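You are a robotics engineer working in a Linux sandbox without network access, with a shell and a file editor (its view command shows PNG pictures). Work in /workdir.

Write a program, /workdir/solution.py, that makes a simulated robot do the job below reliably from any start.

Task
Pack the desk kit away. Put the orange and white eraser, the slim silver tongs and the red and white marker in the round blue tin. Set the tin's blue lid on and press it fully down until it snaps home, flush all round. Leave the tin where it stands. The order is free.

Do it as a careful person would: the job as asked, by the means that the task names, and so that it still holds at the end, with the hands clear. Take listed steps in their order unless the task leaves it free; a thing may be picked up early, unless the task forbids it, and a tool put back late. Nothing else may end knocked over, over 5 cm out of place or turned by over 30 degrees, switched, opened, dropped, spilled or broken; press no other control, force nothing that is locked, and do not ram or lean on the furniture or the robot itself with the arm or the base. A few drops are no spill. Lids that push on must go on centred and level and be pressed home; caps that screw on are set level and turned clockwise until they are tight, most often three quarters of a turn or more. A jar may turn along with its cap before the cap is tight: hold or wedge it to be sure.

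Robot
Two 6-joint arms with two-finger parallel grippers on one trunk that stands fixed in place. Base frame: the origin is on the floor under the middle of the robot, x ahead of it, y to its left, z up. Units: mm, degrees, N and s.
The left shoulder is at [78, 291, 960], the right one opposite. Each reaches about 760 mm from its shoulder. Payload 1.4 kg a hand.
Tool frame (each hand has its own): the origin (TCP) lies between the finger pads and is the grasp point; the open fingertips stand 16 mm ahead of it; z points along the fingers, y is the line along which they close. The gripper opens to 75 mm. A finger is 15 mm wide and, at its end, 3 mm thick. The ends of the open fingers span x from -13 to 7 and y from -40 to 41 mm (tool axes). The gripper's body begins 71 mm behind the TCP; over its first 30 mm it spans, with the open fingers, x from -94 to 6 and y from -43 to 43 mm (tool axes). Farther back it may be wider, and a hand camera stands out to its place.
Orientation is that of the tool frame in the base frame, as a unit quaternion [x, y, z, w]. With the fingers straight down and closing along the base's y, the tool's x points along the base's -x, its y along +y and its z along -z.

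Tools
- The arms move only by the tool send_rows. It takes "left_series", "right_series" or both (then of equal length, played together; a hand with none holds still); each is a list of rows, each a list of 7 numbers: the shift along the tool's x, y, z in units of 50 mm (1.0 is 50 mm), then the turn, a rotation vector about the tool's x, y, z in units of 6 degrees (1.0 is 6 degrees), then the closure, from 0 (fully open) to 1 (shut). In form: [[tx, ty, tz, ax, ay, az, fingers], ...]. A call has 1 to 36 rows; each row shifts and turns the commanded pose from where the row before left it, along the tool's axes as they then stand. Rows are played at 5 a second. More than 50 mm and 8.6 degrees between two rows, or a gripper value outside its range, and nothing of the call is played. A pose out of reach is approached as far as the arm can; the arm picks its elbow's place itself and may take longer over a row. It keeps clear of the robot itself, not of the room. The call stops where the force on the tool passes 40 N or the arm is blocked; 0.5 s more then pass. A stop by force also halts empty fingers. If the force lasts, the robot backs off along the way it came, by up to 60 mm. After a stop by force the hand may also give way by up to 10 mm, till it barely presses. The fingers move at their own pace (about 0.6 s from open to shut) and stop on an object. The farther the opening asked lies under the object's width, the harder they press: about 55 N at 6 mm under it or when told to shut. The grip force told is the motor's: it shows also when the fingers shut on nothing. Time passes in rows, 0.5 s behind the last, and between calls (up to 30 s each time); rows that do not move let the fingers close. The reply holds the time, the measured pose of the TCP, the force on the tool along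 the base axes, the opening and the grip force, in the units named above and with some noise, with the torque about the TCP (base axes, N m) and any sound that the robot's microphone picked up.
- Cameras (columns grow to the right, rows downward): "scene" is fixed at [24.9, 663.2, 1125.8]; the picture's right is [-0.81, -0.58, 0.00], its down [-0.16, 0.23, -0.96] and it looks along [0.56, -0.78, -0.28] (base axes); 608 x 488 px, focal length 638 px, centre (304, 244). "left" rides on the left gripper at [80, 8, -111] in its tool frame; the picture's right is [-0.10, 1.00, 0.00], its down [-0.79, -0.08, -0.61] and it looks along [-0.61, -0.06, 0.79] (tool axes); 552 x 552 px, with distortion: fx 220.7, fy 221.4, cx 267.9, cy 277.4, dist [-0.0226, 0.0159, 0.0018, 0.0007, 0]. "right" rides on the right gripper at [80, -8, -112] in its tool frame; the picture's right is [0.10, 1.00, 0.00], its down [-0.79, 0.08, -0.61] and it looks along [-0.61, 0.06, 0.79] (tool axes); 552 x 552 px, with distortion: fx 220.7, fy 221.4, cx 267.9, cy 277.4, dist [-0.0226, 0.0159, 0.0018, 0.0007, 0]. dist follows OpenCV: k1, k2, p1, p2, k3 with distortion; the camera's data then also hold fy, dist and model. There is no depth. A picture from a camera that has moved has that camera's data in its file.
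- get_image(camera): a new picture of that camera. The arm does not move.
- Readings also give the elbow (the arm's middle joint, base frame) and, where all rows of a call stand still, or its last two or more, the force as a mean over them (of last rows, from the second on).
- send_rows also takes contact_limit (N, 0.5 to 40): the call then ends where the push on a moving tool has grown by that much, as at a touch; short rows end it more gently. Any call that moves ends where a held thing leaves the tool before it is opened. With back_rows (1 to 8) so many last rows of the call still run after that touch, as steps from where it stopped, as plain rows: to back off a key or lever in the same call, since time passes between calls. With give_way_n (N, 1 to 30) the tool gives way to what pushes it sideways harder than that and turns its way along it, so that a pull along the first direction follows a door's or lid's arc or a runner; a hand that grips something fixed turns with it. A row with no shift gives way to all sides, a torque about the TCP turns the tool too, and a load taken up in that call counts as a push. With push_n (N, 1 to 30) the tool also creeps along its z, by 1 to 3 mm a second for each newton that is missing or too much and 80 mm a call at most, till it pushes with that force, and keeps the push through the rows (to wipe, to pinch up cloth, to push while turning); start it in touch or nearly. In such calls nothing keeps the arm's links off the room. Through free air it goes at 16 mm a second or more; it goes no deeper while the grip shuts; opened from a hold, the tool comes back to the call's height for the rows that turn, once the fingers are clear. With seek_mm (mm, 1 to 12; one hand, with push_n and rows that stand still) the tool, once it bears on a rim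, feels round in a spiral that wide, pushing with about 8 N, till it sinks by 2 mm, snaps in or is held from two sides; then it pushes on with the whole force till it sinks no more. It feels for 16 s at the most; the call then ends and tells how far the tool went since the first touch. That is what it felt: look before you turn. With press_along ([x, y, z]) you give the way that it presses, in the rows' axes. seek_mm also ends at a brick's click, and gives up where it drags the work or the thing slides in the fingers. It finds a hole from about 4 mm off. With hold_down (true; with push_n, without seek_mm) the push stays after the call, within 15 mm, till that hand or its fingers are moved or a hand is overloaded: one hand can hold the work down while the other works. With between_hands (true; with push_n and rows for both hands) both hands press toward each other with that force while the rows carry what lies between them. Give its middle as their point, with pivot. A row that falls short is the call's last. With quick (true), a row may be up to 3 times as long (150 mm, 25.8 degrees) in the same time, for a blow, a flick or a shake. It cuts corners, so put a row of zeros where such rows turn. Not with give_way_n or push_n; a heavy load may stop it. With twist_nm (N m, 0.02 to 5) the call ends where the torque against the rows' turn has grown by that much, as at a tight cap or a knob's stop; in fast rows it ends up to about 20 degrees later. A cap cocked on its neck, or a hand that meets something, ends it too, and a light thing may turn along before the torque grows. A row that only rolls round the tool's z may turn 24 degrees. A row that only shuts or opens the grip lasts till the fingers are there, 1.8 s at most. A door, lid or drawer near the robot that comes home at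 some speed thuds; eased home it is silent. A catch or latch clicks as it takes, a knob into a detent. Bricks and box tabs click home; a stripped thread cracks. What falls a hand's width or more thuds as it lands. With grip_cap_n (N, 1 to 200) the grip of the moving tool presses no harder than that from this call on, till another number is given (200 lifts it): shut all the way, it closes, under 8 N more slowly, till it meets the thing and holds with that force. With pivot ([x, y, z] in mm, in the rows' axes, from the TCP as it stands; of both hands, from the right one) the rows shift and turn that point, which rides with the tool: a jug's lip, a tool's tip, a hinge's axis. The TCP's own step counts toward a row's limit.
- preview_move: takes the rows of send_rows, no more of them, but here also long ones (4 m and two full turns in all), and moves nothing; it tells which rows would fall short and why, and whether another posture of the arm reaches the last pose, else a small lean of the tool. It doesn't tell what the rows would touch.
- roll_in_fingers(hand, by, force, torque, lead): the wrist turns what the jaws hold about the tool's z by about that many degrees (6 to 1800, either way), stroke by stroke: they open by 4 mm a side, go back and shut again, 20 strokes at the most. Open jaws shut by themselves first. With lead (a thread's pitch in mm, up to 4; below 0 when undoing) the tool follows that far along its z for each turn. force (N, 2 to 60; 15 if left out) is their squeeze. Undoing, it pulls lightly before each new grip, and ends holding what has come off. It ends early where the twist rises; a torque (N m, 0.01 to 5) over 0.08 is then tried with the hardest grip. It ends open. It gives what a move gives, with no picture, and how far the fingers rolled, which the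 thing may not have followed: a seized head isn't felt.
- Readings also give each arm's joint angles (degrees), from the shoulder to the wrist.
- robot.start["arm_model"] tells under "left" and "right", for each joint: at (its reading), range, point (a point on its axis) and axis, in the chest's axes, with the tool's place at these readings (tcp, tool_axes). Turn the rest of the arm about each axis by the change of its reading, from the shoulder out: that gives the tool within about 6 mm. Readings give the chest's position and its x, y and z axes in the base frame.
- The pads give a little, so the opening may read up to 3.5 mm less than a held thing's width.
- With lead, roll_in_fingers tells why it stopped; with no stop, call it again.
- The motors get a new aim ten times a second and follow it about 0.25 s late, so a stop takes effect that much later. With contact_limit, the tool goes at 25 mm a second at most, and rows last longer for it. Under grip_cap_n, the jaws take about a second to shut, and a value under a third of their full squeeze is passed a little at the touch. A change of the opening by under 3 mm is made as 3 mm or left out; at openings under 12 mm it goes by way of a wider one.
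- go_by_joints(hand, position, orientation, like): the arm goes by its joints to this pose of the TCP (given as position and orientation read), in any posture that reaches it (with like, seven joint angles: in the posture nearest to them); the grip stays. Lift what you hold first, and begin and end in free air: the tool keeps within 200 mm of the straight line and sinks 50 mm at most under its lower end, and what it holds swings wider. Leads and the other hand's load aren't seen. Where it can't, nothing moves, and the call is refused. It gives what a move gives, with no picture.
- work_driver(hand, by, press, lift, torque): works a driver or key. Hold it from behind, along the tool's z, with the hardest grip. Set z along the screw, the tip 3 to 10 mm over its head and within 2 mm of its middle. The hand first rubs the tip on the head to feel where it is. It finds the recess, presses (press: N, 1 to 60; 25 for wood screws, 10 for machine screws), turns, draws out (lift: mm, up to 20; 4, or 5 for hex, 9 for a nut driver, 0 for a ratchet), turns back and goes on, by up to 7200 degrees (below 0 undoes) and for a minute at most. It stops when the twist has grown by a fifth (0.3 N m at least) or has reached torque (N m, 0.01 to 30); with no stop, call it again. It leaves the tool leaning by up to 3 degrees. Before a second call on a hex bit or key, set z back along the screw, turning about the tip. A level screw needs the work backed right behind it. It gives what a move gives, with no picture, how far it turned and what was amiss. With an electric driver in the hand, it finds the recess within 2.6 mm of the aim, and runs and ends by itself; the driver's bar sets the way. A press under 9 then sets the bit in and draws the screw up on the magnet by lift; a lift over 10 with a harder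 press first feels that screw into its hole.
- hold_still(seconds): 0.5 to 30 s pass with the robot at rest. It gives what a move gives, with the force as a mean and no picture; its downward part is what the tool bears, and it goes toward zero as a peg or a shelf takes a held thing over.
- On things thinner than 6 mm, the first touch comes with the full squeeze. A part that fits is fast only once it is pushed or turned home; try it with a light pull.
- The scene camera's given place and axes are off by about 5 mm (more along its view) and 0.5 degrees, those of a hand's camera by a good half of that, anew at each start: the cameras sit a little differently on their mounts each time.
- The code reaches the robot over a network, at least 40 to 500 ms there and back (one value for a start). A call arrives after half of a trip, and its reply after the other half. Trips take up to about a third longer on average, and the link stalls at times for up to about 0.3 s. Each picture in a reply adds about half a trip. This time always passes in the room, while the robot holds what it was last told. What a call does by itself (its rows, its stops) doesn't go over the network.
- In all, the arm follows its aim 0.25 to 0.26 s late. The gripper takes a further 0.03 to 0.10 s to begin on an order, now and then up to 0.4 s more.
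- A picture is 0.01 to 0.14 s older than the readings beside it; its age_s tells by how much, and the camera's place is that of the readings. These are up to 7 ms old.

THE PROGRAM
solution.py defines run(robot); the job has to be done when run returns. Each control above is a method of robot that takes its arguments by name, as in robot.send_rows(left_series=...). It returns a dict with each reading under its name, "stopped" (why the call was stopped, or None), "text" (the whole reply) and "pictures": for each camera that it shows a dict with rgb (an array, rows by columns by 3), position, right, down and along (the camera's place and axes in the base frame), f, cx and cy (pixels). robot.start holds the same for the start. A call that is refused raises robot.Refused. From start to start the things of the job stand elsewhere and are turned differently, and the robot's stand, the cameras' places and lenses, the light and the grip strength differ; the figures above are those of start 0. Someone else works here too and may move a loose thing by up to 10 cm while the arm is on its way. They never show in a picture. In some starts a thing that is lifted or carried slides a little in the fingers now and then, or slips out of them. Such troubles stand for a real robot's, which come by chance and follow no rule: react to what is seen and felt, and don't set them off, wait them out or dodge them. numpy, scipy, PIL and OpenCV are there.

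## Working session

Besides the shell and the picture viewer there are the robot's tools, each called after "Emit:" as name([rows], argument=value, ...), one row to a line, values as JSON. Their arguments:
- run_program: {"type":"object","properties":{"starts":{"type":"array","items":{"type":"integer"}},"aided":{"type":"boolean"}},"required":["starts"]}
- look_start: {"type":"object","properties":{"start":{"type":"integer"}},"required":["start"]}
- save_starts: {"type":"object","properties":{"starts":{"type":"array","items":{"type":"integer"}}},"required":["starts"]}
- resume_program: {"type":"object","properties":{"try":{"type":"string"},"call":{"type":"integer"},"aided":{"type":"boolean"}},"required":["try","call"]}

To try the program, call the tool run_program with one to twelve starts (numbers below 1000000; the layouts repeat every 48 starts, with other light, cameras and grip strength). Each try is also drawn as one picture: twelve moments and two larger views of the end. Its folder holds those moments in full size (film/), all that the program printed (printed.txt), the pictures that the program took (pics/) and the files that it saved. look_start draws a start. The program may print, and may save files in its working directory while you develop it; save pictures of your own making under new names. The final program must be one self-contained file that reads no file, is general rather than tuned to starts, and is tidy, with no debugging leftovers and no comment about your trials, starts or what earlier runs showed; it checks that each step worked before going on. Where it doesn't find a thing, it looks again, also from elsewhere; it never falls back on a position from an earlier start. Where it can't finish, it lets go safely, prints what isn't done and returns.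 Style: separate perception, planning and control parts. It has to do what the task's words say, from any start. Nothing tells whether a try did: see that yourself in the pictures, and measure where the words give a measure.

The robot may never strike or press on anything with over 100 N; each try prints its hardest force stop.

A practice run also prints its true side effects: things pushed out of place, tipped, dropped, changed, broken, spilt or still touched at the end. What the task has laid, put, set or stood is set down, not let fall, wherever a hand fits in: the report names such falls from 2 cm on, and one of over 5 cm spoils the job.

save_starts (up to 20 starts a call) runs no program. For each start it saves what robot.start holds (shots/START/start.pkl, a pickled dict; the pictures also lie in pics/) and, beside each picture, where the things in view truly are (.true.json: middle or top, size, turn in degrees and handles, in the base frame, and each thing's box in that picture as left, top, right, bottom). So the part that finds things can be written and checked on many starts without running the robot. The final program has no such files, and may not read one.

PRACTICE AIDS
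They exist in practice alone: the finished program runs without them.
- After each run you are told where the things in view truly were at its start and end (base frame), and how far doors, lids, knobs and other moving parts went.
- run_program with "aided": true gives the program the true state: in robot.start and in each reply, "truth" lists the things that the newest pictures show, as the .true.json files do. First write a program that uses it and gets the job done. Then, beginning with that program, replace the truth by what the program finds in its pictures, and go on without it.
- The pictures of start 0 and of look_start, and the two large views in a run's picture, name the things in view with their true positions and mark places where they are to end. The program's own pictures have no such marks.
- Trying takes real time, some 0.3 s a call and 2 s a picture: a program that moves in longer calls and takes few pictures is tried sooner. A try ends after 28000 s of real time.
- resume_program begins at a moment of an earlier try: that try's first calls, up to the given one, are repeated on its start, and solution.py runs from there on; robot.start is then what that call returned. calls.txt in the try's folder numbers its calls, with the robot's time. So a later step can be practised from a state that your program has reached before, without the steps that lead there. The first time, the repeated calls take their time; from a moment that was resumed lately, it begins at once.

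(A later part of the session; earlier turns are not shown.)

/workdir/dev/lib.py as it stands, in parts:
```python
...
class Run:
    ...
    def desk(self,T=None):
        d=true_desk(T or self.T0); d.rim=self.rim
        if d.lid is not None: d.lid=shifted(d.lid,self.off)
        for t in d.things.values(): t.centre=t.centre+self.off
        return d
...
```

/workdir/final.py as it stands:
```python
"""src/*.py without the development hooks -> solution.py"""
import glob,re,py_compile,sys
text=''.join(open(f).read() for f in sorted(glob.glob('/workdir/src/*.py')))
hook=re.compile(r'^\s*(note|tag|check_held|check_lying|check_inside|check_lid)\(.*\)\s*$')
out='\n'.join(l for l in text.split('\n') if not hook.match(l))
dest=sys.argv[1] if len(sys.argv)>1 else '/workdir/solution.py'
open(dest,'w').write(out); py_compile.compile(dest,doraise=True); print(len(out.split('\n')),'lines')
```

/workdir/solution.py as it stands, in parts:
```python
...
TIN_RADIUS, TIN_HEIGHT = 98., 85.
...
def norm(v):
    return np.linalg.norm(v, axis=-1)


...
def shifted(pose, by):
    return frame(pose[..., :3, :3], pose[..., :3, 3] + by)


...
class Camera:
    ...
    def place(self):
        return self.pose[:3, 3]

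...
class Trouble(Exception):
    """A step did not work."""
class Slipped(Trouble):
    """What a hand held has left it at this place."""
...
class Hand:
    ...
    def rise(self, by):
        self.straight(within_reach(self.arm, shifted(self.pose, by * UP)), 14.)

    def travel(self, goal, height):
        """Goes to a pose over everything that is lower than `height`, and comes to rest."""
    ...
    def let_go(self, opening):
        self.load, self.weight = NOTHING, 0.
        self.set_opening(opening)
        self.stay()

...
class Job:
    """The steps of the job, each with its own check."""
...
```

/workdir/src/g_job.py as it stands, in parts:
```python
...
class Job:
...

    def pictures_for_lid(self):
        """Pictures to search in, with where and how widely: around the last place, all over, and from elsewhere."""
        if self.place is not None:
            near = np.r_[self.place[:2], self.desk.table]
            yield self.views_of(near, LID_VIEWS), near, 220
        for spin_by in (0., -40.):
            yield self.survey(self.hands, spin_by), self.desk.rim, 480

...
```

```bash
cd /workdir && cp final_v3.py solution.py; cat src/d_paths.py; sed -n 1,260p src/e_plans.py
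```

```text
# ======================================================================================
# Planning
# ======================================================================================

FULL_OPENING = 75.
EMPTY = .5                              # fingers that read less than this hold nothing
# Sections of a finger, in tool axes: z, the x of its back edge, and its thickness.
FINGER = np.array([[18, -6, 3.5], [8, -13, 5], [0, -20, 7], [-10, -30, 9.5], [-20, -41, 12.5],
                   [-30, -53, 17.5], [-40, -68, 22.5], [-50, -92, 27], [-68, -97, 28]], float)


def stroke(corners):
    """Points along a broken line, so close together that the tin's wall cannot pass between them unnoticed."""
    corners = np.asarray(corners, float)
    run = np.r_[0., np.cumsum(norm(np.diff(corners, axis=0)))]
    stops = np.linspace(0, run[-1], int(run[-1] / 7.9) + 2)
    return np.stack([np.interp(stops, run, values) for values in corners.T], -1)


@lru_cache(maxsize=None)
def hand_points(opening):
    """Points on the fingers, the gripper's body and the camera, in tool axes."""
    z, back, thick = FINGER.T
    front, flat = np.full_like(z, 6.), np.zeros_like(z)
    edges = [(front, flat), (front, thick), (back, .6 * thick), ((front + back) / 2, .85 * thick)]
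    finger = np.vstack([stroke(np.c_[x, y, z]) for x, y in edges]) + [0, opening / 2, 0]
    body = [stroke([(6, 0, -71), (6, 43, -71), (-94, 43, -71), (-94, 0, -71)]),
            stroke([(6, 0, -101), (6, 43, -101)]), stroke([(-10, 8, -116), (76, 8, -116)]),
            [91, 8, -125] + grid([-16, 0, 16], [13], [-16, 0, 16])]
    half = np.vstack([finger, *body])
    return np.vstack([half, half * [1, -1, 1]])


def lowest(poses, points):
    return carry(poses, points)[..., 2].min(-1)


def within_reach(arm, poses, bend=16.):
    """The same poses, drawn toward the shoulder as far as the elbow needs and leant outward as the wrist needs."""
    poses = np.array(poses)
    for _ in range(80):
        q = arm.readings_for(poses)
        stretched, folded = q[..., 2:3] < arm.STRAIGHT + bend, q[..., 3:4] > arm.limits[3, 1] - 4
        if not (stretched | folded).any():
            break
        out = heading(arm.azimuth(poses[..., :3, 3]))
        poses = frame(turn(folded * np.cross(out, UP)) @ poses[..., :3, :3], poses[..., :3, 3] - 3 * stretched * out)
    return poses


def raised(arm, pose, points, height):
    """The pose lifted until these points of the hand and its load are above `height`."""
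    return within_reach(arm, shifted(pose, UP * np.maximum(height - lowest(pose, points), 0)[..., None]))


def overhead_path(arm, start, goal, points, height):
    """Joint readings that lead straight up, over everything lower than `height`, and down to the goal."""
    first, last = raised(arm, start, points, height), raised(arm, goal, points, height)
    q0, q1 = arm.readings_for(first), arm.readings_for(last)
    swing = arm.true_tool(np.linspace(q0, q1, int(np.abs(q1 - q0).max()) + 2)[1:])
    return arm.readings_for(np.concatenate([within_reach(arm, line(start, first)), raised(arm, swing, points, height),
                                            within_reach(arm, line(last, goal))[:-1], goal[None]]))


def joint_step(arm, q, pose, goal):
    """A small joint move from the pose toward the goal. It spares the shoulder, which sticks and jumps."""
    def change(a, b):
        return np.r_[(b - a)[:3, 3] * [1, 1, .7], .7 * difference(a, b)[1]]

    effects = np.array([change(arm.tool(q), arm.tool(q + .1 * e)) / .1 for e in np.eye(6)]).T
    return np.linalg.lstsq(np.vstack([effects, np.diag([2., 7., 2., .7, .6, .3])]),
                           np.r_[change(pose, goal), np.zeros(6)], rcond=None)[0]


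def viewpoint(arm, target, distance, tilt, swing=0., spin=0.):
    """A pose that shows `target` in the free part of the hand's picture, as near to the wish as is in reach."""
    axes = hand_axes(arm.azimuth(target) + swing, tilt, spin - swing)
    sight = axes @ [-.15, 0., .99]
    pose = within_reach(arm, frame(axes, target - distance * sight - axes @ CAMERA_IN_TOOL), 22.)
    for _ in range(3):
        wanted = unit(target - carry(pose, CAMERA_IN_TOOL[None])[0])
        sight = pose[:3, :3] @ [-.15, 0., .99]
        correction = turn(.6 * np.degrees(np.cross(sight, wanted)))
        pose = within_reach(arm, frame(correction @ pose[:3, :3], pose[:3, 3]), 22.)
    return pose


def rest_pose(arm):
    return frame(hand_axes(0., 10.), arm.base + [210., 40. * arm.sign, 40.])


EASY, INFEASIBLE = 1.5, 40.             # costs of a plan
TIN_FLOOR = -81.
LEVER_BERTH = 11.                       # around the free end of the punch's lever, which gives at a touch
PAD_END = 18.
KNOB_OPENING, PRESS_OPENING = 50., 28.
KNOB_IN_TOOL = np.array([-2., 0., 7.])
STAND_CORNER = np.array([165., 430., 865.])     # of the plate that the arms stand on


def box_gap(pose, size, points):
    """How far the points are from a box that is taken to reach down to the ground."""
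    local = (points - pose[:3, 3]) @ pose[:3, :3]
    local[..., :2] = np.abs(local[..., :2])
    return np.max(local - np.array(size) / 2, axis=-1)


@dataclass
class Desk:
    """What is known of the things on the table."""
    rim: np.ndarray
    punch_yaw: float = 0.
    lid: np.ndarray = None              # the pose of its lower edge, while it lies where it was last seen
    things: dict = None

    @property
    def table(self):
        return self.rim[2] - TIN_HEIGHT

    @property
    def safe_height(self):
        lid_top = 0. if self.lid is None else carry(self.lid, LID_SECTIONS[-1])[:, 2].max()
        return max(self.rim[2], lid_top) + 45

    @property
    def lid_is_on(self):
        """Whether the lid sits centred on the tin, down over the rim all round."""
        edge = carry(self.lid, LID_SECTIONS[0]) - self.rim
        return norm(edge.mean(0)[:2]) < 8 and np.abs(edge[:, 2] + LID_DEPTH).max() < 7

    @property
    def punch(self):
        return frame(turn(UP * self.punch_yaw), self.rim)

    def others(self, kind):
        return [thing for thing in self.things.values() if thing.kind is not kind]

    def tin_gap(self, points):
        """How far each point is from the tin, taken as solid."""
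        out, above = norm((points - self.rim)[..., :2]) - TIN_RADIUS, points[..., 2] - self.rim[2]
        return np.hypot(np.maximum(out, 0), np.maximum(above, 0)) + np.minimum(np.maximum(out, above), 0)

    def wall_gap(self, points):
        """How far each point is from the tin's wall."""
        out, above = norm((points - self.rim)[..., :2]) - (TIN_RADIUS - 1), points[..., 2] - self.rim[2]
        return np.hypot(out, np.maximum(above, 0)) - 1

    def clutter_gap(self, points, but):
        """How far each point is from the punch, the lid and the things that are not of one kind."""
        x, y, z = np.moveaxis((points - self.rim) @ self.punch[:3, :3], -1, 0)
        near, far, half, top = PUNCH_PLATE
        plate = np.maximum.reduce([near - x, x - far, np.abs(y) - half, z - top])
        lever = np.maximum.reduce([PUNCH_ENDS[0] - x, x - PUNCH_ENDS[1], PUNCH_OUTLINE[0, 0] - y,
                                   y - PUNCH_OUTLINE[0, -1], .87 * (z - np.interp(y, *PUNCH_OUTLINE))])
        gaps = [plate, lever - LEVER_BERTH * ramp(y, 0, 40)]
        gaps += [box_gap(other.pose, other.kind.size, points) for other in self.others(but)]
        if self.lid is not None:
            local = (points - self.lid[:3, 3]) @ self.lid[:3, :3]
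            out, high = norm(local[..., :2]), local[..., 2]
            gaps += [np.maximum(out - LID_RADIUS, high - 18), np.maximum(out - 12, high - 35)]
        return np.minimum.reduce(gaps)

    def gap(self, points, but):
        return np.minimum(self.tin_gap(points), self.clutter_gap(points, but))

    def bed(self, points):
        """The height of what lies in the tin under these points."""
        x, y, _ = np.moveaxis((points - self.rim) @ self.punch[:3, :3], -1, 0)
        near, far, half, top = PUNCH_PLATE
        height = np.where((x > near) & (x < far) & (np.abs(y) < half), top, TIN_FLOOR)
        body = (x > PUNCH_ENDS[0]) & (x < PUNCH_ENDS[1]) & (y > PUNCH_OUTLINE[0, 0]) & (y < PUNCH_OUTLINE[0, -1])
        return self.rim[2] + np.where(body, np.interp(y, *PUNCH_OUTLINE), height)


def best_choice(cost, bounds, rounds=7, count=1500):
    """Minimises a cost that takes many rows of choices at once; returns the best row and its cost."""
    random = np.random.default_rng(0)
    low, high = np.array(bounds, float).T
    choices = random.uniform(low, high, (4 * count, len(low)))
    costs = in_batches(cost, choices, 500)
    for spread in np.geomspace(.2, .02, rounds):
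        order = np.argsort(costs)[:count // 25]
        children = np.repeat(choices[order], 25, 0)
        children += spread * (high - low) * random.normal(size=children.shape) * (random.random(children.shape) < .5)
        children = np.clip(children, low, high)
        choices, costs = np.vstack([choices[order], children]), np.r_[costs[order], in_batches(cost, children, 500)]
    return choices[costs.argmin()], costs.min()


def cost_of(plan):
    """A plan's cost, which is its last part."""
    return plan[-1]


def shortfall(value, wanted, least):
    """A cost that is nil above `wanted`, 1 at `least`, and forbidding below that."""
    return np.clip((wanted - value) / (wanted - least), 0, 1) ** 2 + (value < least) * (50 + least - value)


def stand_gap(arm, poses):
    """How far the open hand keeps from the plate and from the foot of its own arm."""
    near = poses[:, 0, 3] < STAND_CORNER[0] + 190
    points = carry(poses[near], hand_points(FULL_OPENING))
    gaps = np.full(len(poses), 99.)
    gaps[near] = np.minimum((np.abs(points) - STAND_CORNER).max(2), norm((points - arm.base)[..., :2]) - 65).min(1)
    return gaps


def strain(arm, poses):
    """What it costs to go down to these poses from above: a stretched arm is unsteady, joints have ends."""
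    q, above = arm.readings_for(poses), arm.readings_for(shifted(poses, 35 * UP))
    bend = np.minimum(q[:, 2], above[:, 2] + 4) - arm.STRAIGHT
    beyond = norm(arm.true_tool(q)[:, :3, 3] - poses[:, :3, 3])
    room = np.minimum(np.minimum(q, above) - arm.limits[:, 0], arm.limits[:, 1] - np.maximum(q, above)).min(1)
    return (1.5 * shortfall(bend, 45, 16) + .3 * beyond + shortfall(room, 20, 6)
            + 2 * shortfall(stand_gap(arm, arm.tool(q)) - arm.berth, 25, 4))


def hand_cloud(poses, openings):
    """The hand's points at many poses, each with its own opening."""
    shut, wide = hand_points(0.), hand_points(FULL_OPENING)
    share = (np.broadcast_to(openings, len(poses)) / FULL_OPENING)[:, None, None]
    return carry(poses, shut + share * (wide - shut))


def hover_pose(arm, desk, goal, opening):
    """The lowest pose over a goal from which to look at it, with the fingers so far open and clear of the tin."""
    poses = within_reach(arm, shifted(goal, np.arange(45., 130., 8.)[:, None] * UP))
    return poses[np.argmax(desk.tin_gap(carry(poses, hand_points(opening))).min(1) > 8)]


def grip_poses(size, lean, along, roll):
    """Tool poses in a lying thing's axes: the fingers across it at `along`, their tips on the table."""
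    axes = turn(roll[:, None] * [1, 0, 0]) @ hand_axes(0., lean)
    tips = grid([-6., 6.], [-size[1] / 2 - 3, size[1] / 2 + 3], [PAD_END])
    height = -size[2] / 2 - (tips @ axes[:, 2].T).min(0)
    pinch = (height / -axes[:, 2, 2]).clip(max=PAD_END)[:, None] * axes[:, :, 2]
    return frame(axes, np.c_[along - pinch[:, 0], -pinch[:, 1], height])


@dataclass
class Grasp:
    """A way to take a thing, which stays the same when the thing turns out to lie a little differently."""
    crosswise: bool                     # by its ends, not by its sides
    lean: np.ndarray
    along: np.ndarray
    roll: np.ndarray
    skew: np.ndarray                    # the closing fingers turn the thing by this much
    side: np.ndarray                    # from which of its ends the hand comes
    margin: np.ndarray

    def size(self, thing):
        length, width, height = thing.kind.size
        return (width, length, height) if self.crosswise else (length, width, height)

    def opening(self, thing):
        skew = np.radians(np.abs(self.skew))
        return np.minimum(self.size(thing)[1] / np.cos(skew) + 26 * np.tan(skew) + 2 * self.margin, FULL_OPENING)

    def grip_range(self, thing):
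        """The openings at which the fingers may stop on the thing, also if it lies on its side."""
        _, width, height = self.size(thing)
        return max((width if self.crosswise else height) - 7, EMPTY), width + 4

    def _facing(self):
        return 90. * self.crosswise + 180. * (self.side > 0)

    def holding(self, thing):
        """The thing's pose in the tool's axes once the fingers have closed."""
        grip = grip_poses(self.size(thing), self.lean, self.along, self.roll)
        return inverse(frame(turn(self._facing()[:, None] * UP)) @ grip)

    def pose(self, thing):
        grip = grip_poses(self.size(thing), self.lean, 0 * self.along, self.roll)
        facing = self._facing()
        stance = frame(turn((facing + self.skew)[:, None] * UP), self.along[:, None] * heading(facing))
        return thing.pose @ stance @ grip

    def cost(self, arm, desk, thing):
        poses, kind = self.pose(thing), thing.kind
        cost = (strain(arm, poses) + (self.skew / kind.most_skew) ** 2 + (self.roll / kind.most_roll) ** 2
                + .5 * (self.along / kind.easy_offset) ** 2 + .3 * (self.lean / 50) ** 2 + .4 * self.crosswise
                + shortfall(self.margin, 12, 3))
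        worth = cost < INFEASIBLE
        cloud = hand_cloud(poses[worth], self.opening(thing)[worth])
        body = hand_points(0.)[:, 2] < -40
        turned = carry((poses @ self.holding(thing))[worth], kind.points)
        cost[~worth] += 60
        cost[worth] += (2 * shortfall(desk.gap(cloud, kind).min(1), 14, 3)
                        + 4 * ramp(desk.tin_gap(turned).min(1), 2, -8)
                        + shortfall(cloud[:, body, 2].min(1) - desk.table, 25, 9))
        return cost


def grasp_bounds(kind):
    """Whether crosswise, and the bounds of the other choices, for each way in which the thing fits the fingers."""
    ways = [(False, kind.size[0] / 2 - 11, kind.most_roll, kind.most_skew)]
    if kind.size[0] < FULL_OPENING - 8:
        ways.append((True, 3., 5., 5.))
    return [(crosswise, [(-25, 55), (-offset, offset), (-roll, roll), (-skew, skew), (-1, 1), (4, 14)])
            for crosswise, offset, roll, skew in ways]


def grasp_cost(arms, desk, thing):
    """Roughly what the best grasp of a thing costs."""
    return min(best_choice(lambda choices: Grasp(crosswise, *choices.T).cost(arm, desk, thing), bounds, 5, 200)[1]
               for arm in arms for crosswise, bounds in grasp_bounds(thing.kind))


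def held_axes(holding, yaw, pitch, roll):
    """Tool axes that give a held thing this yaw, pitch and roll; yaw 0 has it point away from the hand."""
    outward = np.where(holding[..., 2, 0] - holding[..., 0, 0] < 0, 180., 0.)
    axes = turn(yaw[:, None] * UP) @ turn(pitch[:, None] * [0, 1, 0]) @ turn(roll[:, None] * [1, 0, 0])
    return axes @ turn(outward[..., None] * UP) @ np.swapaxes(holding[..., :3, :3], -1, -2)


TIN_BOUNDS = [(-62, 45), (-78, 78), (-180, 180), (-55, 40), (-45, 45), (0, 15)]


def supports(desk, kind, lying):
    """The height at which a thing let go at these poses would be borne on both sides of its middle."""
    side, across, along = grid([-1., 1.], [-6., 0., 6.], np.linspace(8, kind.size[0] / 2, 5)).T
    level = level_poses(lying[:, :3, 3], bearing(lying[:, :3, 0]))
    under = desk.bed(carry(level, np.c_[side * along, across, 0 * along]))
    return under.reshape(-1, 2, 3, 5).max(3).min((1, 2))


def tin_places(arm, desk, kind, holding, width, choices):
    """Tool poses that lay a held thing in the tin, with their costs.

    A slim thing can be set on the punch's head. Any other is taken down beside it as deep as the hand fits.
    """
    x, y, yaw, pitch, roll, air = choices.T
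    axes = held_axes(holding, yaw + desk.punch_yaw, pitch, roll)
    lying = frame(axes @ holding[..., :3, :3], carry(desk.punch, np.c_[x, y, 0 * x]))
    body = carry(lying, kind.points)
    lying[:, 2, 3] += (desk.bed(body) - body[..., 2]).max(1) + air
    poses, body = lying @ inverse(holding), carry(lying, kind.points)
    underside = lying[:, 2, 3] - kind.size[2] / 2
    above_floor = underside - desk.rim[2] - TIN_FLOOR
    cost = (strain(arm, poses) + 3 * ramp(above_floor, 45, 57) + air / 10 + .5 * (roll / 30) ** 2
            + 2 * shortfall(desk.rim[2] - desk.bed(body).max(1), 40, 24)
            + 2 * shortfall(96 - norm((body - desk.rim)[..., :2]).max(1), 12, 3))
    if kind.slim:
        uphill = kind.size[0] / 2 * np.sin(np.radians(yaw))
        cost += 3 * shortfall(supports(desk, kind, lying) - underside, -3, -44) + (uphill / 28) ** 2 + (pitch / 18) ** 2
    else:
        cost += (above_floor / 16) ** 2
    worth = cost < INFEASIBLE
```

```bash
cd /workdir && grep -n "def tin_contents" -A48 src/c_things.py; grep -n "went_in\|self.place" src/g_job.py; grep -h "it does not show in the tin" runs/0{38,45,51,60,63}_*/printed.txt | sort | uniq -c; grep -h "slipped" runs/0{38,45,51,60,63}_*/printed.txt | sort | uniq -c
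```

```text
278:def tin_contents(camera, rim):
279-    """The log colour levels of what shows through the tin's mouth, as a map with 1.5 mm between points."""
280-    steps = span(90, 1.5)
281-    spots = rim + grid(steps, steps, [-40.])
282-    pixels = camera.project(spots)
283-    through = np.maximum(norm((camera.on_level(pixels, rim[2]) - rim)), norm((spots - rim)[:, :2])) < 92
284-    return np.where(through[:, None], camera.sample(pixels), np.nan).reshape(len(steps), -1, 3).astype(np.float32)
285-
286-
287-def shows_in_tin(kind, before, now):
288-    """Whether a map of the tin has more of the thing's colour or, for bare steel, a gleam or shade that is new."""
289-    def area(shown):
290-        return cv2.morphologyEx(shown.astype(np.uint8), cv2.MORPH_OPEN, np.ones((2, 2), np.uint8)).sum() * 1.5 ** 2
291-
292-    if kind.colours:
293-        test = kind.colours[0][0]
294-        note('   areas', area(test(before) > .6), area(test(now) > .6))
295-        return area(test(now) > .6) > area(test(before) > .6) + 40
296-    grey, near = now.mean(2) - seen_mean((now - before).ravel()), np.ones((5, 5), np.uint8)
297-    brightest, darkest = (cv2.dilate(np.nan_to_num(sign * before.mean(2), nan=9.), near) * sign for sign in (1, -1))
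298-    note('   areas', area((grey > brightest + .2) | (grey < darkest - .2)))
299-    return area((grey > brightest + .2) | (grey < darkest - .2)) > 200
300-
301-
302-def lid_poses(desk, around, reach):
303-    """The ways the lid may lie near a place: home, across the rim, flat on the table, or leaning on the tin."""
304-    steps = span(reach, max(7., reach / 36))
305-    away = (around - desk.rim) * [1, 1, 0] + grid(steps, steps, [0.]) + 1e-6
306-    distance = norm(away)
307-
308-    def poses(where, tilt, height):
309-        tilt, height = (np.broadcast_to(value, where.shape)[where, None] for value in (tilt, height))
310-        return frame(turn(np.degrees(tilt) * np.cross(UP, unit(away[where]))), desk.rim + away[where] + height * UP)
311-
312-    across = np.arctan2(LID_DEPTH - 1, TIN_RADIUS - distance / 2)
313-    ways = [frame(origin=desk.rim - LID_DEPTH * UP)[None],
314-            poses(distance < TIN_RADIUS + 10, across, -np.sin(across) * distance / 2),
315-            poses(distance > TIN_RADIUS + LID_RADIUS - 10, 0., -TIN_HEIGHT)]
316-    for tilt in np.radians(np.arange(8., 60., 7.)):
317-        foot = distance + LID_RADIUS * np.cos(tilt) - TIN_RADIUS
318-        gap = foot - min(TIN_HEIGHT / np.tan(tilt), 2 * LID_RADIUS * np.cos(tilt))
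319-        ways.append(poses((gap > -45) & (gap < 12) & (distance > 70), tilt, LID_RADIUS * np.sin(tilt) - TIN_HEIGHT))
320-    return np.concatenate(ways)
321-
322-
323-def on_tin_wall(camera, rim, points):
324-    """Which points show in front of the tin's outer wall."""
325-    rays = points - camera.place
326-    rays = rays / np.minimum(rays[..., 2:], -1e-6)
31:        self.place = None               # where the thing in work was last known to be
174:        thing = self.search_near(kind, self.place) or (None if shows else self.search_widely(kind))
175:        went_in = self.place is not None and norm((self.place - self.desk.rim)[:2]) < TIN_RADIUS
176:        if not (thing or shows or went_in):
182:        if self.place is not None:
183:            near = np.r_[self.place[:2], self.desk.table]
202:                self.place = desk.lid[:3, 3]
253:            self.place = thing.centre
307:        self.place = desk.rim
325:            self.place = lid[:3, 3]
363:        self.place, hand.weight = self.desk.rim, LID_WEIGHT / 2
421:        self.place = None
430:                    self.place = trouble.place
      1 tongs: it does not show in the tin
      4 eraser: it slipped out of the fingers
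      6 lid: it slipped out of the fingers
      4 marker: it slipped out of the fingers
      4 tongs: it slipped out of the fingers
```

```bash
cd /workdir && cp -r src src_bak_1915 && python3 - <<'E'
import re
p='src/g_job.py'; s=open(p).read()
old=s[s.index("        went_in = self.place is not None and norm"):s.index("    def pictures_for_lid")]
print(old)
new='''        if not (thing or shows):
            if self.place is None or not self.desk.tin_catches(self.place):
                raise Trouble('it is nowhere to be seen')
            print(f'{kind.name}: it went into the tin and shows nowhere else, so it is taken to lie hidden there')
        return thing

'''
s=s.replace(old,new); open(p,'w').write(s)
p='src/e_plans.py'; s=open(p).read()
s=s.replace('''    def wall_gap(self, points):''','''    def tin_catches(self, place):
        """Whether what leaves the fingers here ends in the tin; from over the rim it may bounce out."""
        return norm((place - self.rim)[:2]) < TIN_RADIUS - (30 if place[2] > self.rim[2] else 0)

    def wall_gap(self, points):''')
open(p,'w').write(s)
E
python3 final.py && diff final_v3.py solution.py; awk 'length>120' solution.py; cat exp/e19.py
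```

```text
        went_in = self.place is not None and norm((self.place - self.desk.rim)[:2]) < TIN_RADIUS
        if not (thing or shows or went_in):
            raise Trouble('it is nowhere to be seen')
        return thing


1998 lines
1022a1023,1026
>     def tin_catches(self, place):
>         """Whether what leaves the fingers here ends in the tin; from over the rim it may bounce out."""
>         return norm((place - self.rim)[:2]) < TIN_RADIUS - (30 if place[2] > self.rim[2] else 0)
> 
1746,1748c1750,1753
<         went_in = self.place is not None and norm((self.place - self.desk.rim)[:2]) < TIN_RADIUS
<         if not (thing or shows or went_in):
<             raise Trouble('it is nowhere to be seen')
---
>         if not (thing or shows):
>             if self.place is None or not self.desk.tin_catches(self.place):
>                 raise Trouble('it is nowhere to be seen')
>             print(f'{kind.name}: it went into the tin and shows nowhere else, so it is taken to lie hidden there')
_lay0=Job.lay_in_tin; _N=[0]
def _lay(self,hand,kind,holding):
    global LEAST_DEPTH
    _N[0]+=1
    if _N[0]>1: return _lay0(self,hand,kind,holding)
    let_go=hand.let_go
    def refuse(*a): raise Trouble('forced: did not go far enough down')
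    hand.let_go=refuse
    try: _lay0(self,hand,kind,holding)
    finally: del hand.let_go
Job.lay_in_tin=_lay
def run(robot):
    robot=Spy(robot); j=Job(robot); JOB[:]=[j,np.array(TRUTH['stamp tin']['centre'][:2])]
    j.attempt('desk',j.learn_the_desk); print(j.attempt('eraser',lambda:j.pack(ERASER)))
```

```bash
cd /workdir && cp solution.py final_v4.py && cat > exp/e20.py <<'E'

_lay0=Job.lay_in_tin; _N=[0]
def _lay(self,hand,kind,holding):
    _N[0]+=1
    if _N[0]>1: return _lay0(self,hand,kind,holding)
    hand.rise(60)
    hand.travel(shifted(hand.pose,np.array([-85.,0,0])),self.desk.safe_height)
    hand.let_go(50)
    raise Slipped(self.desk.rim+[-92.,-20,60])
Job.lay_in_tin=_lay
E
cat final_v4.py exp/e20.py > solution.py
```

```text
(no output)
```

Emit:
run_program(starts=[1196], aided=true)

```text
start 1196: the program ran to its end; ended at 1231 s after 612 calls; force stops 0; side effects: eraser on the floor; eraser was dropped, not set down; eraser was let fall 80 cm into its place; picture: runs/066_start1196/film.png
truly, at the start (base frame, mm): eraser middle [421.0, -11.0, 731.0], turned 128.0 degrees; stamp tin middle [570.0, 15.0, 767.0], turned 180.0 degrees; stamp tongs middle [498.0, 158.0, 726.0], turned 81.0 degrees; marker pen middle [698.0, 169.0, 734.0], turned 170.0 degrees; lid middle [520.0, -225.0, 742.0], turned 180.0 degrees; stamp tongs leg middle [508.0, 156.0, 731.0], turned to -0.0 degrees (shut 0.0, open 4.0); hole punch lever middle [590.0, 25.0, 787.0], turned to -0.0 degrees (shut 0.0, open 16.0); hole punch middle [590.0, 15.0, 748.0], turned 180.0 degrees
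truly, at the end (base frame, mm): eraser middle [337.0, -10.0, 6.0], turned 119.0 degrees; stamp tin middle [570.0, 15.0, 767.0], turned 180.0 degrees; stamp tongs middle [586.0, -27.0, 768.0], turned 84.0 degrees; marker pen middle [565.0, -44.0, 750.0], turned 173.0 degrees; lid middle [520.0, -225.0, 742.0], turned 180.0 degrees
truly, parts that move: stamp tongs leg turns from 0 (shut) to 4 (open) degrees: -0 at the start, -0 to 4 on the way, -0 at the end; hole punch lever turns from 0 (shut) to 16 (open) degrees: -0 at the start, -0 to -0 on the way, -0 at the end
eraser: it slipped out of the fingers
eraser: it is nowhere to be seen
eraser: it is nowhere to be seen
eraser: it is nowhere to be seen
eraser: it is nowhere to be seen
eraser: it is nowhere to be seen
eraser: it is nowhere to be seen
eraser: it is nowhere to be seen
eraser: it is nowhere to be seen
marker: it slipped out of the fingers
Not done: eraser not in the tin; lid not home
```

```bash
cd /workdir && python3 final.py && cmp solution.py final_v4.py
```

```text
1998 lines
```

Emit:
run_program(starts=[1200,1201,1202,1203,1204,1205,1206,1207,1208,1209,1210,1211])

```text
start 1200: the program ran to its end; ended at 502 s after 242 calls; force stops 0; side effects: none; picture: runs/067_start1200/film.png
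truly, at the start (base frame, mm): eraser middle [448.0, -50.0, 731.0], turned 104.0 degrees; stamp tin middle [605.0, -50.0, 767.0], turned 180.0 degrees; stamp tongs middle [445.0, 165.0, 726.0], turned 86.0 degrees; marker pen middle [590.0, 200.0, 734.0], turned -67.0 degrees; lid middle [555.0, -290.0, 742.0], turned 180.0 degrees; stamp tongs leg middle [455.0, 164.0, 731.0], turned to -0.0 degrees (shut 0.0, open 4.0); hole punch lever middle [625.0, -40.0, 787.0], turned to -0.0 degrees (shut 0.0, open 16.0)
truly, at the end (base frame, mm): eraser middle [627.0, -116.0, 735.0], turned 2.0 degrees; stamp tin middle [605.0, -50.0, 767.0], turned 180.0 degrees; marker pen middle [600.0, -89.0, 783.0], turned -8.0 degrees; lid middle [606.0, -50.0, 814.0], turned -157.0 degrees
truly, parts that move: stamp tongs leg turns from 0 (shut) to 4 (open) degrees: -0 at the start, -0 to 0.9 on the way, 0.5 at the end; hole punch lever turns from 0 (shut) to 16 (open) degrees: -0 at the start, -0 to -0 on the way, -0 at the end
eraser: the fingers did not close on it
Done: the three things are in the tin and its lid is home.

start 1201: the program ran to its end; ended at 420 s after 220 calls; force stops 0; side effects: eraser was let fall 2 cm into its place; picture: runs/067_start1201/film.png
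truly, at the start (base frame, mm): eraser middle [436.0, -134.0, 731.0], turned -95.0 degrees; stamp tin middle [570.0, -87.0, 767.0], turned 180.0 degrees; stamp tongs middle [433.0, 49.0, 726.0], turned -16.0 degrees; marker pen middle [628.0, 227.0, 734.0], turned -8.0 degrees; lid middle [520.0, -327.0, 742.0], turned 180.0 degrees; stamp tongs leg middle [430.0, 39.0, 731.0], turned to -0.0 degrees (shut 0.0, open 4.0); hole punch lever middle [590.0, -77.0, 787.0], turned to -0.0 degrees (shut 0.0, open 16.0); hole punch middle [590.0, -87.0, 748.0], turned 180.0 degrees
truly, at the end (base frame, mm): eraser middle [576.0, -159.0, 735.0], turned -1.0 degrees; stamp tin middle [570.0, -87.0, 767.0], turned 180.0 degrees; stamp tongs middle [570.0, -131.0, 768.0], turned 81.0 degrees; marker pen middle [564.0, -130.0, 782.0], turned -10.0 degrees; lid middle [571.0, -87.0, 814.0], turned -153.0 degrees
truly, parts that move: stamp tongs leg turns from 0 (shut) to 4 (open) degrees: -0 at the start, -0 to 3.1 on the way, 0.4 at the end; hole punch lever turns from 0 (shut) to 16 (open) degrees: -0 at the start, -0 to -0 on the way, -0 at the end
Done: the three things are in the tin and its lid is home.

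start 1202: the program ran to its end; ended at 444 s after 214 calls; force stops 0; side effects: none; picture: runs/067_start1202/film.png
truly, at the start (base frame, mm): eraser middle [428.0, -22.0, 731.0], turned 123.0 degrees; stamp tin middle [570.0, 25.0, 767.0], turned 180.0 degrees; stamp tongs middle [474.0, 175.0, 726.0], turned 69.0 degrees; marker pen middle [652.0, 208.0, 734.0], turned 8.0 degrees; lid middle [520.0, -215.0, 742.0], turned 180.0 degrees; stamp tongs leg middle [484.0, 171.0, 731.0], turned to -0.0 degrees (shut 0.0, open 4.0); hole punch lever middle [590.0, 35.0, 787.0], turned to -0.0 degrees (shut 0.0, open 16.0); hole punch middle [590.0, 25.0, 748.0], turned 180.0 degrees
truly, at the end (base frame, mm): stamp tin middle [570.0, 25.0, 767.0], turned 180.0 degrees; lid middle [570.0, 25.0, 814.0], turned -158.0 degrees
truly, parts that move: stamp tongs leg turns from 0 (shut) to 4 (open) degrees: -0 at the start, -0 to 0.1 on the way, 0 at the end; hole punch lever turns from 0 (shut) to 16 (open) degrees: -0 at the start, -0 to -0 on the way, -0 at the end
Done: the three things are in the tin and its lid is home.

start 1203: the program ran to its end; ended at 405 s after 207 calls; force stops 0; side effects: none; picture: runs/067_start1203/film.png
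truly, at the start (base frame, mm): eraser middle [471.0, -76.0, 731.0], turned 83.0 degrees; stamp tin middle [620.0, -90.0, 767.0], turned 180.0 degrees; stamp tongs middle [601.0, 61.0, 726.0], turned -111.0 degrees; marker pen middle [645.0, 186.0, 734.0], turned -47.0 degrees; lid middle [570.0, -330.0, 742.0], turned 180.0 degrees; hole punch lever middle [640.0, -80.0, 787.0], turned to -0.0 degrees (shut 0.0, open 16.0); hole punch middle [640.0, -90.0, 748.0], turned 180.0 degrees; stamp tongs leg middle [591.0, 64.0, 731.0], turned to -0.0 degrees (shut 0.0, open 4.0)
truly, at the end (base frame, mm): stamp tin middle [620.0, -90.0, 767.0], turned 180.0 degrees; stamp tongs middle [595.0, -152.0, 740.0], turned -112.0 degrees; marker pen middle [616.0, -148.0, 753.0], turned -5.0 degrees; lid middle [620.0, -90.0, 813.0], turned -155.0 degrees; stamp tongs leg middle [585.0, -148.0, 743.0], turned to -0.0 degrees (shut 0.0, open 4.0)
truly, parts that move: hole punch lever turns from 0 (shut) to 16 (open) degrees: -0 at the start, -0 to -0 on the way, -0 at the end; stamp tongs leg turns from 0 (shut) to 4 (open) degrees: -0 at the start, -0 to 4 on the way, -0 at the end
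Done: the three things are in the tin and its lid is home.

start 1204: the program ran to its end; ended at 425 s after 217 calls; force stops 0; side effects: none; picture: runs/067_start1204/film.png
truly, at the start (base frame, mm): eraser middle [423.0, -54.0, 731.0], turned -41.0 degrees; stamp tin middle [570.0, 15.0, 767.0], turned 180.0 degrees; stamp tongs middle [490.0, 180.0, 726.0], turned 42.0 degrees; marker pen middle [675.0, 179.0, 734.0], turned -157.0 degrees; lid middle [520.0, -225.0, 742.0], turned 180.0 degrees; hole punch lever middle [590.0, 25.0, 787.0], turned to -0.0 degrees (shut 0.0, open 16.0); stamp tongs leg middle [497.0, 172.0, 731.0], turned to -0.0 degrees (shut 0.0, open 4.0); hole punch middle [590.0, 15.0, 748.0], turned 180.0 degrees
truly, at the end (base frame, mm): stamp tin middle [570.0, 14.0, 767.0], turned -180.0 degrees; lid middle [570.0, 15.0, 814.0], turned -158.0 degrees
truly, parts that move: hole punch lever turns from 0 (shut) to 16 (open) degrees: -0 at the start, -0 to -0 on the way, -0 at the end; stamp tongs leg turns from 0 (shut) to 4 (open) degrees: -0 at the start, -0 to 2.1 on the way, 0.3 at the end
Done: the three things are in the tin and its lid is home.

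start 1205: the program ran to its end; ended at 382 s after 200 calls; force stops 0; side effects: none; picture: runs/067_start1205/film.png
truly, at the start (base frame, mm): eraser middle [287.0, 308.0, 731.0], turned -30.0 degrees; stamp tin middle [392.0, 414.0, 767.0], turned -135.0 degrees; stamp tongs middle [190.0, 465.0, 726.0], turned 45.0 degrees; marker pen middle [333.0, 644.0, 734.0], turned 17.0 degrees; lid middle [527.0, 209.0, 742.0], turned -135.0 degrees; hole punch lever middle [399.0, 435.0, 787.0], turned to -0.0 degrees (shut 0.0, open 16.0); hole punch middle [407.0, 428.0, 748.0], turned -135.0 degrees; stamp tongs leg middle [197.0, 458.0, 731.0], turned to -0.0 degrees (shut 0.0, open 4.0)
truly, at the end (base frame, mm): stamp tin middle [395.0, 413.0, 767.0], turned -136.0 degrees; lid middle [395.0, 413.0, 813.0], turned -107.0 degrees
truly, parts that move: hole punch lever turns from 0 (shut) to 16 (open) degrees: -0 at the start, -0 to -0 on the way, -0 at the end; stamp tongs leg turns from 0 (shut) to 4 (open) degrees: -0 at the start, -0 to 4 on the way, -0 at the end
Done: the three things are in the tin and its lid is home.

start 1206: the program ran to its end; ended at 380 s after 208 calls; force stops 0; side effects: none; picture: runs/067_start1206/film.png
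truly, at the start (base frame, mm): eraser middle [420.0, 37.0, 731.0], turned -140.0 degrees; stamp tin middle [532.0, -62.0, 767.0], turned 135.0 degrees; stamp tongs middle [627.0, 53.0, 726.0], turned 64.0 degrees; marker pen middle [642.0, 110.0, 734.0], turned 131.0 degrees; lid middle [327.0, -197.0, 742.0], turned 135.0 degrees; hole punch lever middle [553.0, -69.0, 787.0], turned to -0.0 degrees (shut 0.0, open 16.0); hole punch middle [546.0, -76.0, 748.0], turned 135.0 degrees; rubber stamp middle [532.0, -345.0, 764.0], turned 135.0 degrees; stamp tongs leg middle [636.0, 49.0, 731.0], turned to -0.0 degrees (shut 0.0, open 4.0)
truly, at the end (base frame, mm): eraser middle [491.0, -110.0, 740.0], turned 132.0 degrees; stamp tin middle [532.0, -62.0, 767.0], turned 135.0 degrees; marker pen middle [512.0, -90.0, 781.0], turned 136.0 degrees; lid middle [532.0, -62.0, 813.0], turned 132.0 degrees; rubber stamp middle [532.0, -345.0, 764.0], turned 135.0 degrees; hole punch lever middle [556.0, -68.0, 787.0], turned to -0.0 degrees (shut 0.0, open 16.0)
truly, parts that move: hole punch lever turns from 0 (shut) to 16 (open) degrees: -0 at the start, -0 to -0 on the way, -0 at the end; stamp tongs leg turns from 0 (shut) to 4 (open) degrees: -0 at the start, -0 to 4 on the way, 0.4 at the end
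Done: the three things are in the tin and its lid is home.

start 1207: the program ran to its end; ended at 446 s after 207 calls; force stops 0; side effects: none; picture: runs/067_start1207/film.png
truly, at the start (base frame, mm): eraser middle [485.0, -76.0, 731.0], turned -92.0 degrees; stamp tin middle [620.0, -74.0, 767.0], turned 180.0 degrees; stamp tongs middle [512.0, 116.0, 726.0], turned -158.0 degrees; marker pen middle [638.0, 186.0, 734.0], turned -169.0 degrees; lid middle [570.0, -314.0, 742.0], turned 180.0 degrees; stamp tongs leg middle [508.0, 125.0, 731.0], turned to -0.0 degrees (shut 0.0, open 4.0); hole punch lever middle [640.0, -64.0, 787.0], turned to -0.0 degrees (shut 0.0, open 16.0); hole punch middle [640.0, -74.0, 748.0], turned 180.0 degrees
truly, at the end (base frame, mm): stamp tin middle [620.0, -74.0, 767.0], turned 180.0 degrees; stamp tongs middle [606.0, -119.0, 768.0], turned -105.0 degrees; marker pen middle [614.0, -113.0, 780.0], turned 172.0 degrees; lid middle [620.0, -74.0, 814.0], turned -156.0 degrees
truly, parts that move: stamp tongs leg turns from 0 (shut) to 4 (open) degrees: -0 at the start, -0 to 4 on the way, 0.4 at the end; hole punch lever turns from 0 (shut) to 16 (open) degrees: -0 at the start, -0 to -0 on the way, -0 at the end
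Done: the three things are in the tin and its lid is home.

start 1208: the program ran to its end; ended at 454 s after 252 calls; force stops 0; side effects: none; picture: runs/067_start1208/film.png
truly, at the start (base frame, mm): eraser middle [437.0, -114.0, 731.0], turned 66.0 degrees; stamp tin middle [570.0, -82.0, 767.0], turned 180.0 degrees; stamp tongs middle [482.0, 176.0, 726.0], turned -83.0 degrees; marker pen middle [570.0, 218.0, 734.0], turned 85.0 degrees; lid middle [520.0, -322.0, 742.0], turned 180.0 degrees; hole punch lever middle [590.0, -72.0, 787.0], turned to -0.0 degrees (shut 0.0, open 16.0); stamp tongs leg middle [472.0, 174.0, 731.0], turned to -0.0 degrees (shut 0.0, open 4.0); hole punch middle [590.0, -82.0, 748.0], turned 180.0 degrees
truly, at the end (base frame, mm): eraser middle [586.0, -158.0, 735.0], turned 12.0 degrees; stamp tin middle [570.0, -83.0, 767.0], turned -180.0 degrees; stamp tongs middle [555.0, -118.0, 768.0], turned -102.0 degrees; marker pen middle [567.0, -141.0, 751.0], turned 176.0 degrees; lid middle [570.0, -82.0, 814.0], turned -153.0 degrees; stamp tongs leg middle [545.0, -116.0, 773.0], turned to -0.0 degrees (shut 0.0, open 4.0)
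truly, parts that move: hole punch lever turns from 0 (shut) to 16 (open) degrees: -0 at the start, -0 to -0 on the way, -0 at the end; stamp tongs leg turns from 0 (shut) to 4 (open) degrees: -0 at the start, -0 to 4 on the way, -0 at the end
Done: the three things are in the tin and its lid is home.

start 1209: the program ran to its end; ended at 470 s after 234 calls; force stops 0; side effects: none; picture: runs/067_start1209/film.png
truly, at the start (base frame, mm): eraser middle [431.0, -77.0, 731.0], turned 92.0 degrees; stamp tin middle [570.0, -82.0, 767.0], turned 180.0 degrees; stamp tongs middle [615.0, 56.0, 726.0], turned -74.0 degrees; marker pen middle [522.0, 250.0, 734.0], turned -143.0 degrees; lid middle [520.0, -322.0, 742.0], turned 180.0 degrees; hole punch lever middle [590.0, -72.0, 787.0], turned to -0.0 degrees (shut 0.0, open 16.0); hole punch middle [590.0, -82.0, 748.0], turned 180.0 degrees; stamp tongs leg middle [605.0, 53.0, 731.0], turned to -0.0 degrees (shut 0.0, open 4.0)
truly, at the end (base frame, mm): eraser middle [582.0, -148.0, 755.0], turned 86.0 degrees; stamp tin middle [570.0, -82.0, 767.0], turned -180.0 degrees; stamp tongs middle [564.0, -120.0, 771.0], turned -78.0 degrees; marker pen middle [574.0, -118.0, 783.0], turned 174.0 degrees; lid middle [570.0, -82.0, 814.0], turned -153.0 degrees; stamp tongs leg middle [553.0, -123.0, 774.0], turned to 0.3 degrees (shut 0.0, open 4.0)
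truly, parts that move: hole punch lever turns from 0 (shut) to 16 (open) degrees: -0 at the start, -0 to -0 on the way, -0 at the end; stamp tongs leg turns from 0 (shut) to 4 (open) degrees: -0 at the start, -0 to 2.5 on the way, 0.3 at the end
Done: the three things are in the tin and its lid is home.

start 1210: the program ran to its end; ended at 399 s after 208 calls; force stops 0; side effects: none; picture: runs/067_start1210/film.png
truly, at the start (base frame, mm): eraser middle [415.0, -111.0, 731.0], turned -108.0 degrees; stamp tin middle [605.0, 50.0, 767.0], turned 180.0 degrees; stamp tongs middle [448.0, 213.0, 726.0], turned 77.0 degrees; marker pen middle [668.0, 286.0, 734.0], turned 174.0 degrees; lid middle [555.0, -190.0, 742.0], turned 180.0 degrees; stamp tongs leg middle [458.0, 210.0, 731.0], turned to -0.0 degrees (shut 0.0, open 4.0); hole punch lever middle [625.0, 60.0, 787.0], turned to -0.0 degrees (shut 0.0, open 16.0)
truly, at the end (base frame, mm): stamp tin middle [605.0, 50.0, 767.0], turned 180.0 degrees; lid middle [605.0, 50.0, 813.0], turned -159.0 degrees
truly, parts that move: stamp tongs leg turns from 0 (shut) to 4 (open) degrees: -0 at the start, -0 to 4 on the way, -0 at the end; hole punch lever turns from 0 (shut) to 16 (open) degrees: -0 at the start, -0 to -0 on the way, -0 at the end
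Done: the three things are in the tin and its lid is home.

start 1211: the program ran to its end; ended at 397 s after 212 calls; force stops 0; side effects: none; picture: runs/067_start1211/film.png
truly, at the start (base frame, mm): eraser middle [428.0, 105.0, 731.0], turned 107.0 degrees; stamp tin middle [570.0, 68.0, 767.0], turned 180.0 degrees; stamp tongs middle [502.0, 238.0, 726.0], turned -155.0 degrees; marker pen middle [693.0, 260.0, 734.0], turned 11.0 degrees; lid middle [520.0, -172.0, 742.0], turned 180.0 degrees; stamp tongs leg middle [498.0, 247.0, 731.0], turned to -0.0 degrees (shut 0.0, open 4.0); hole punch lever middle [590.0, 78.0, 787.0], turned to -0.0 degrees (shut 0.0, open 16.0); hole punch middle [590.0, 68.0, 748.0], turned 180.0 degrees
truly, at the end (base frame, mm): stamp tin middle [570.0, 68.0, 767.0], turned 180.0 degrees; lid middle [570.0, 68.0, 814.0], turned -159.0 degrees
truly, parts that move: stamp tongs leg turns from 0 (shut) to 4 (open) degrees: -0 at the start, -0 to 0.6 on the way, -0 at the end; hole punch lever turns from 0 (shut) to 16 (open) degrees: -0 at the start, -0 to -0 on the way, -0 at the end
Done: the three things are in the tin and its lid is home.
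```

```bash
cd /workdir && python3 dev/ends.py '067*' pics/ends067.png
```

```text
(no output)
```

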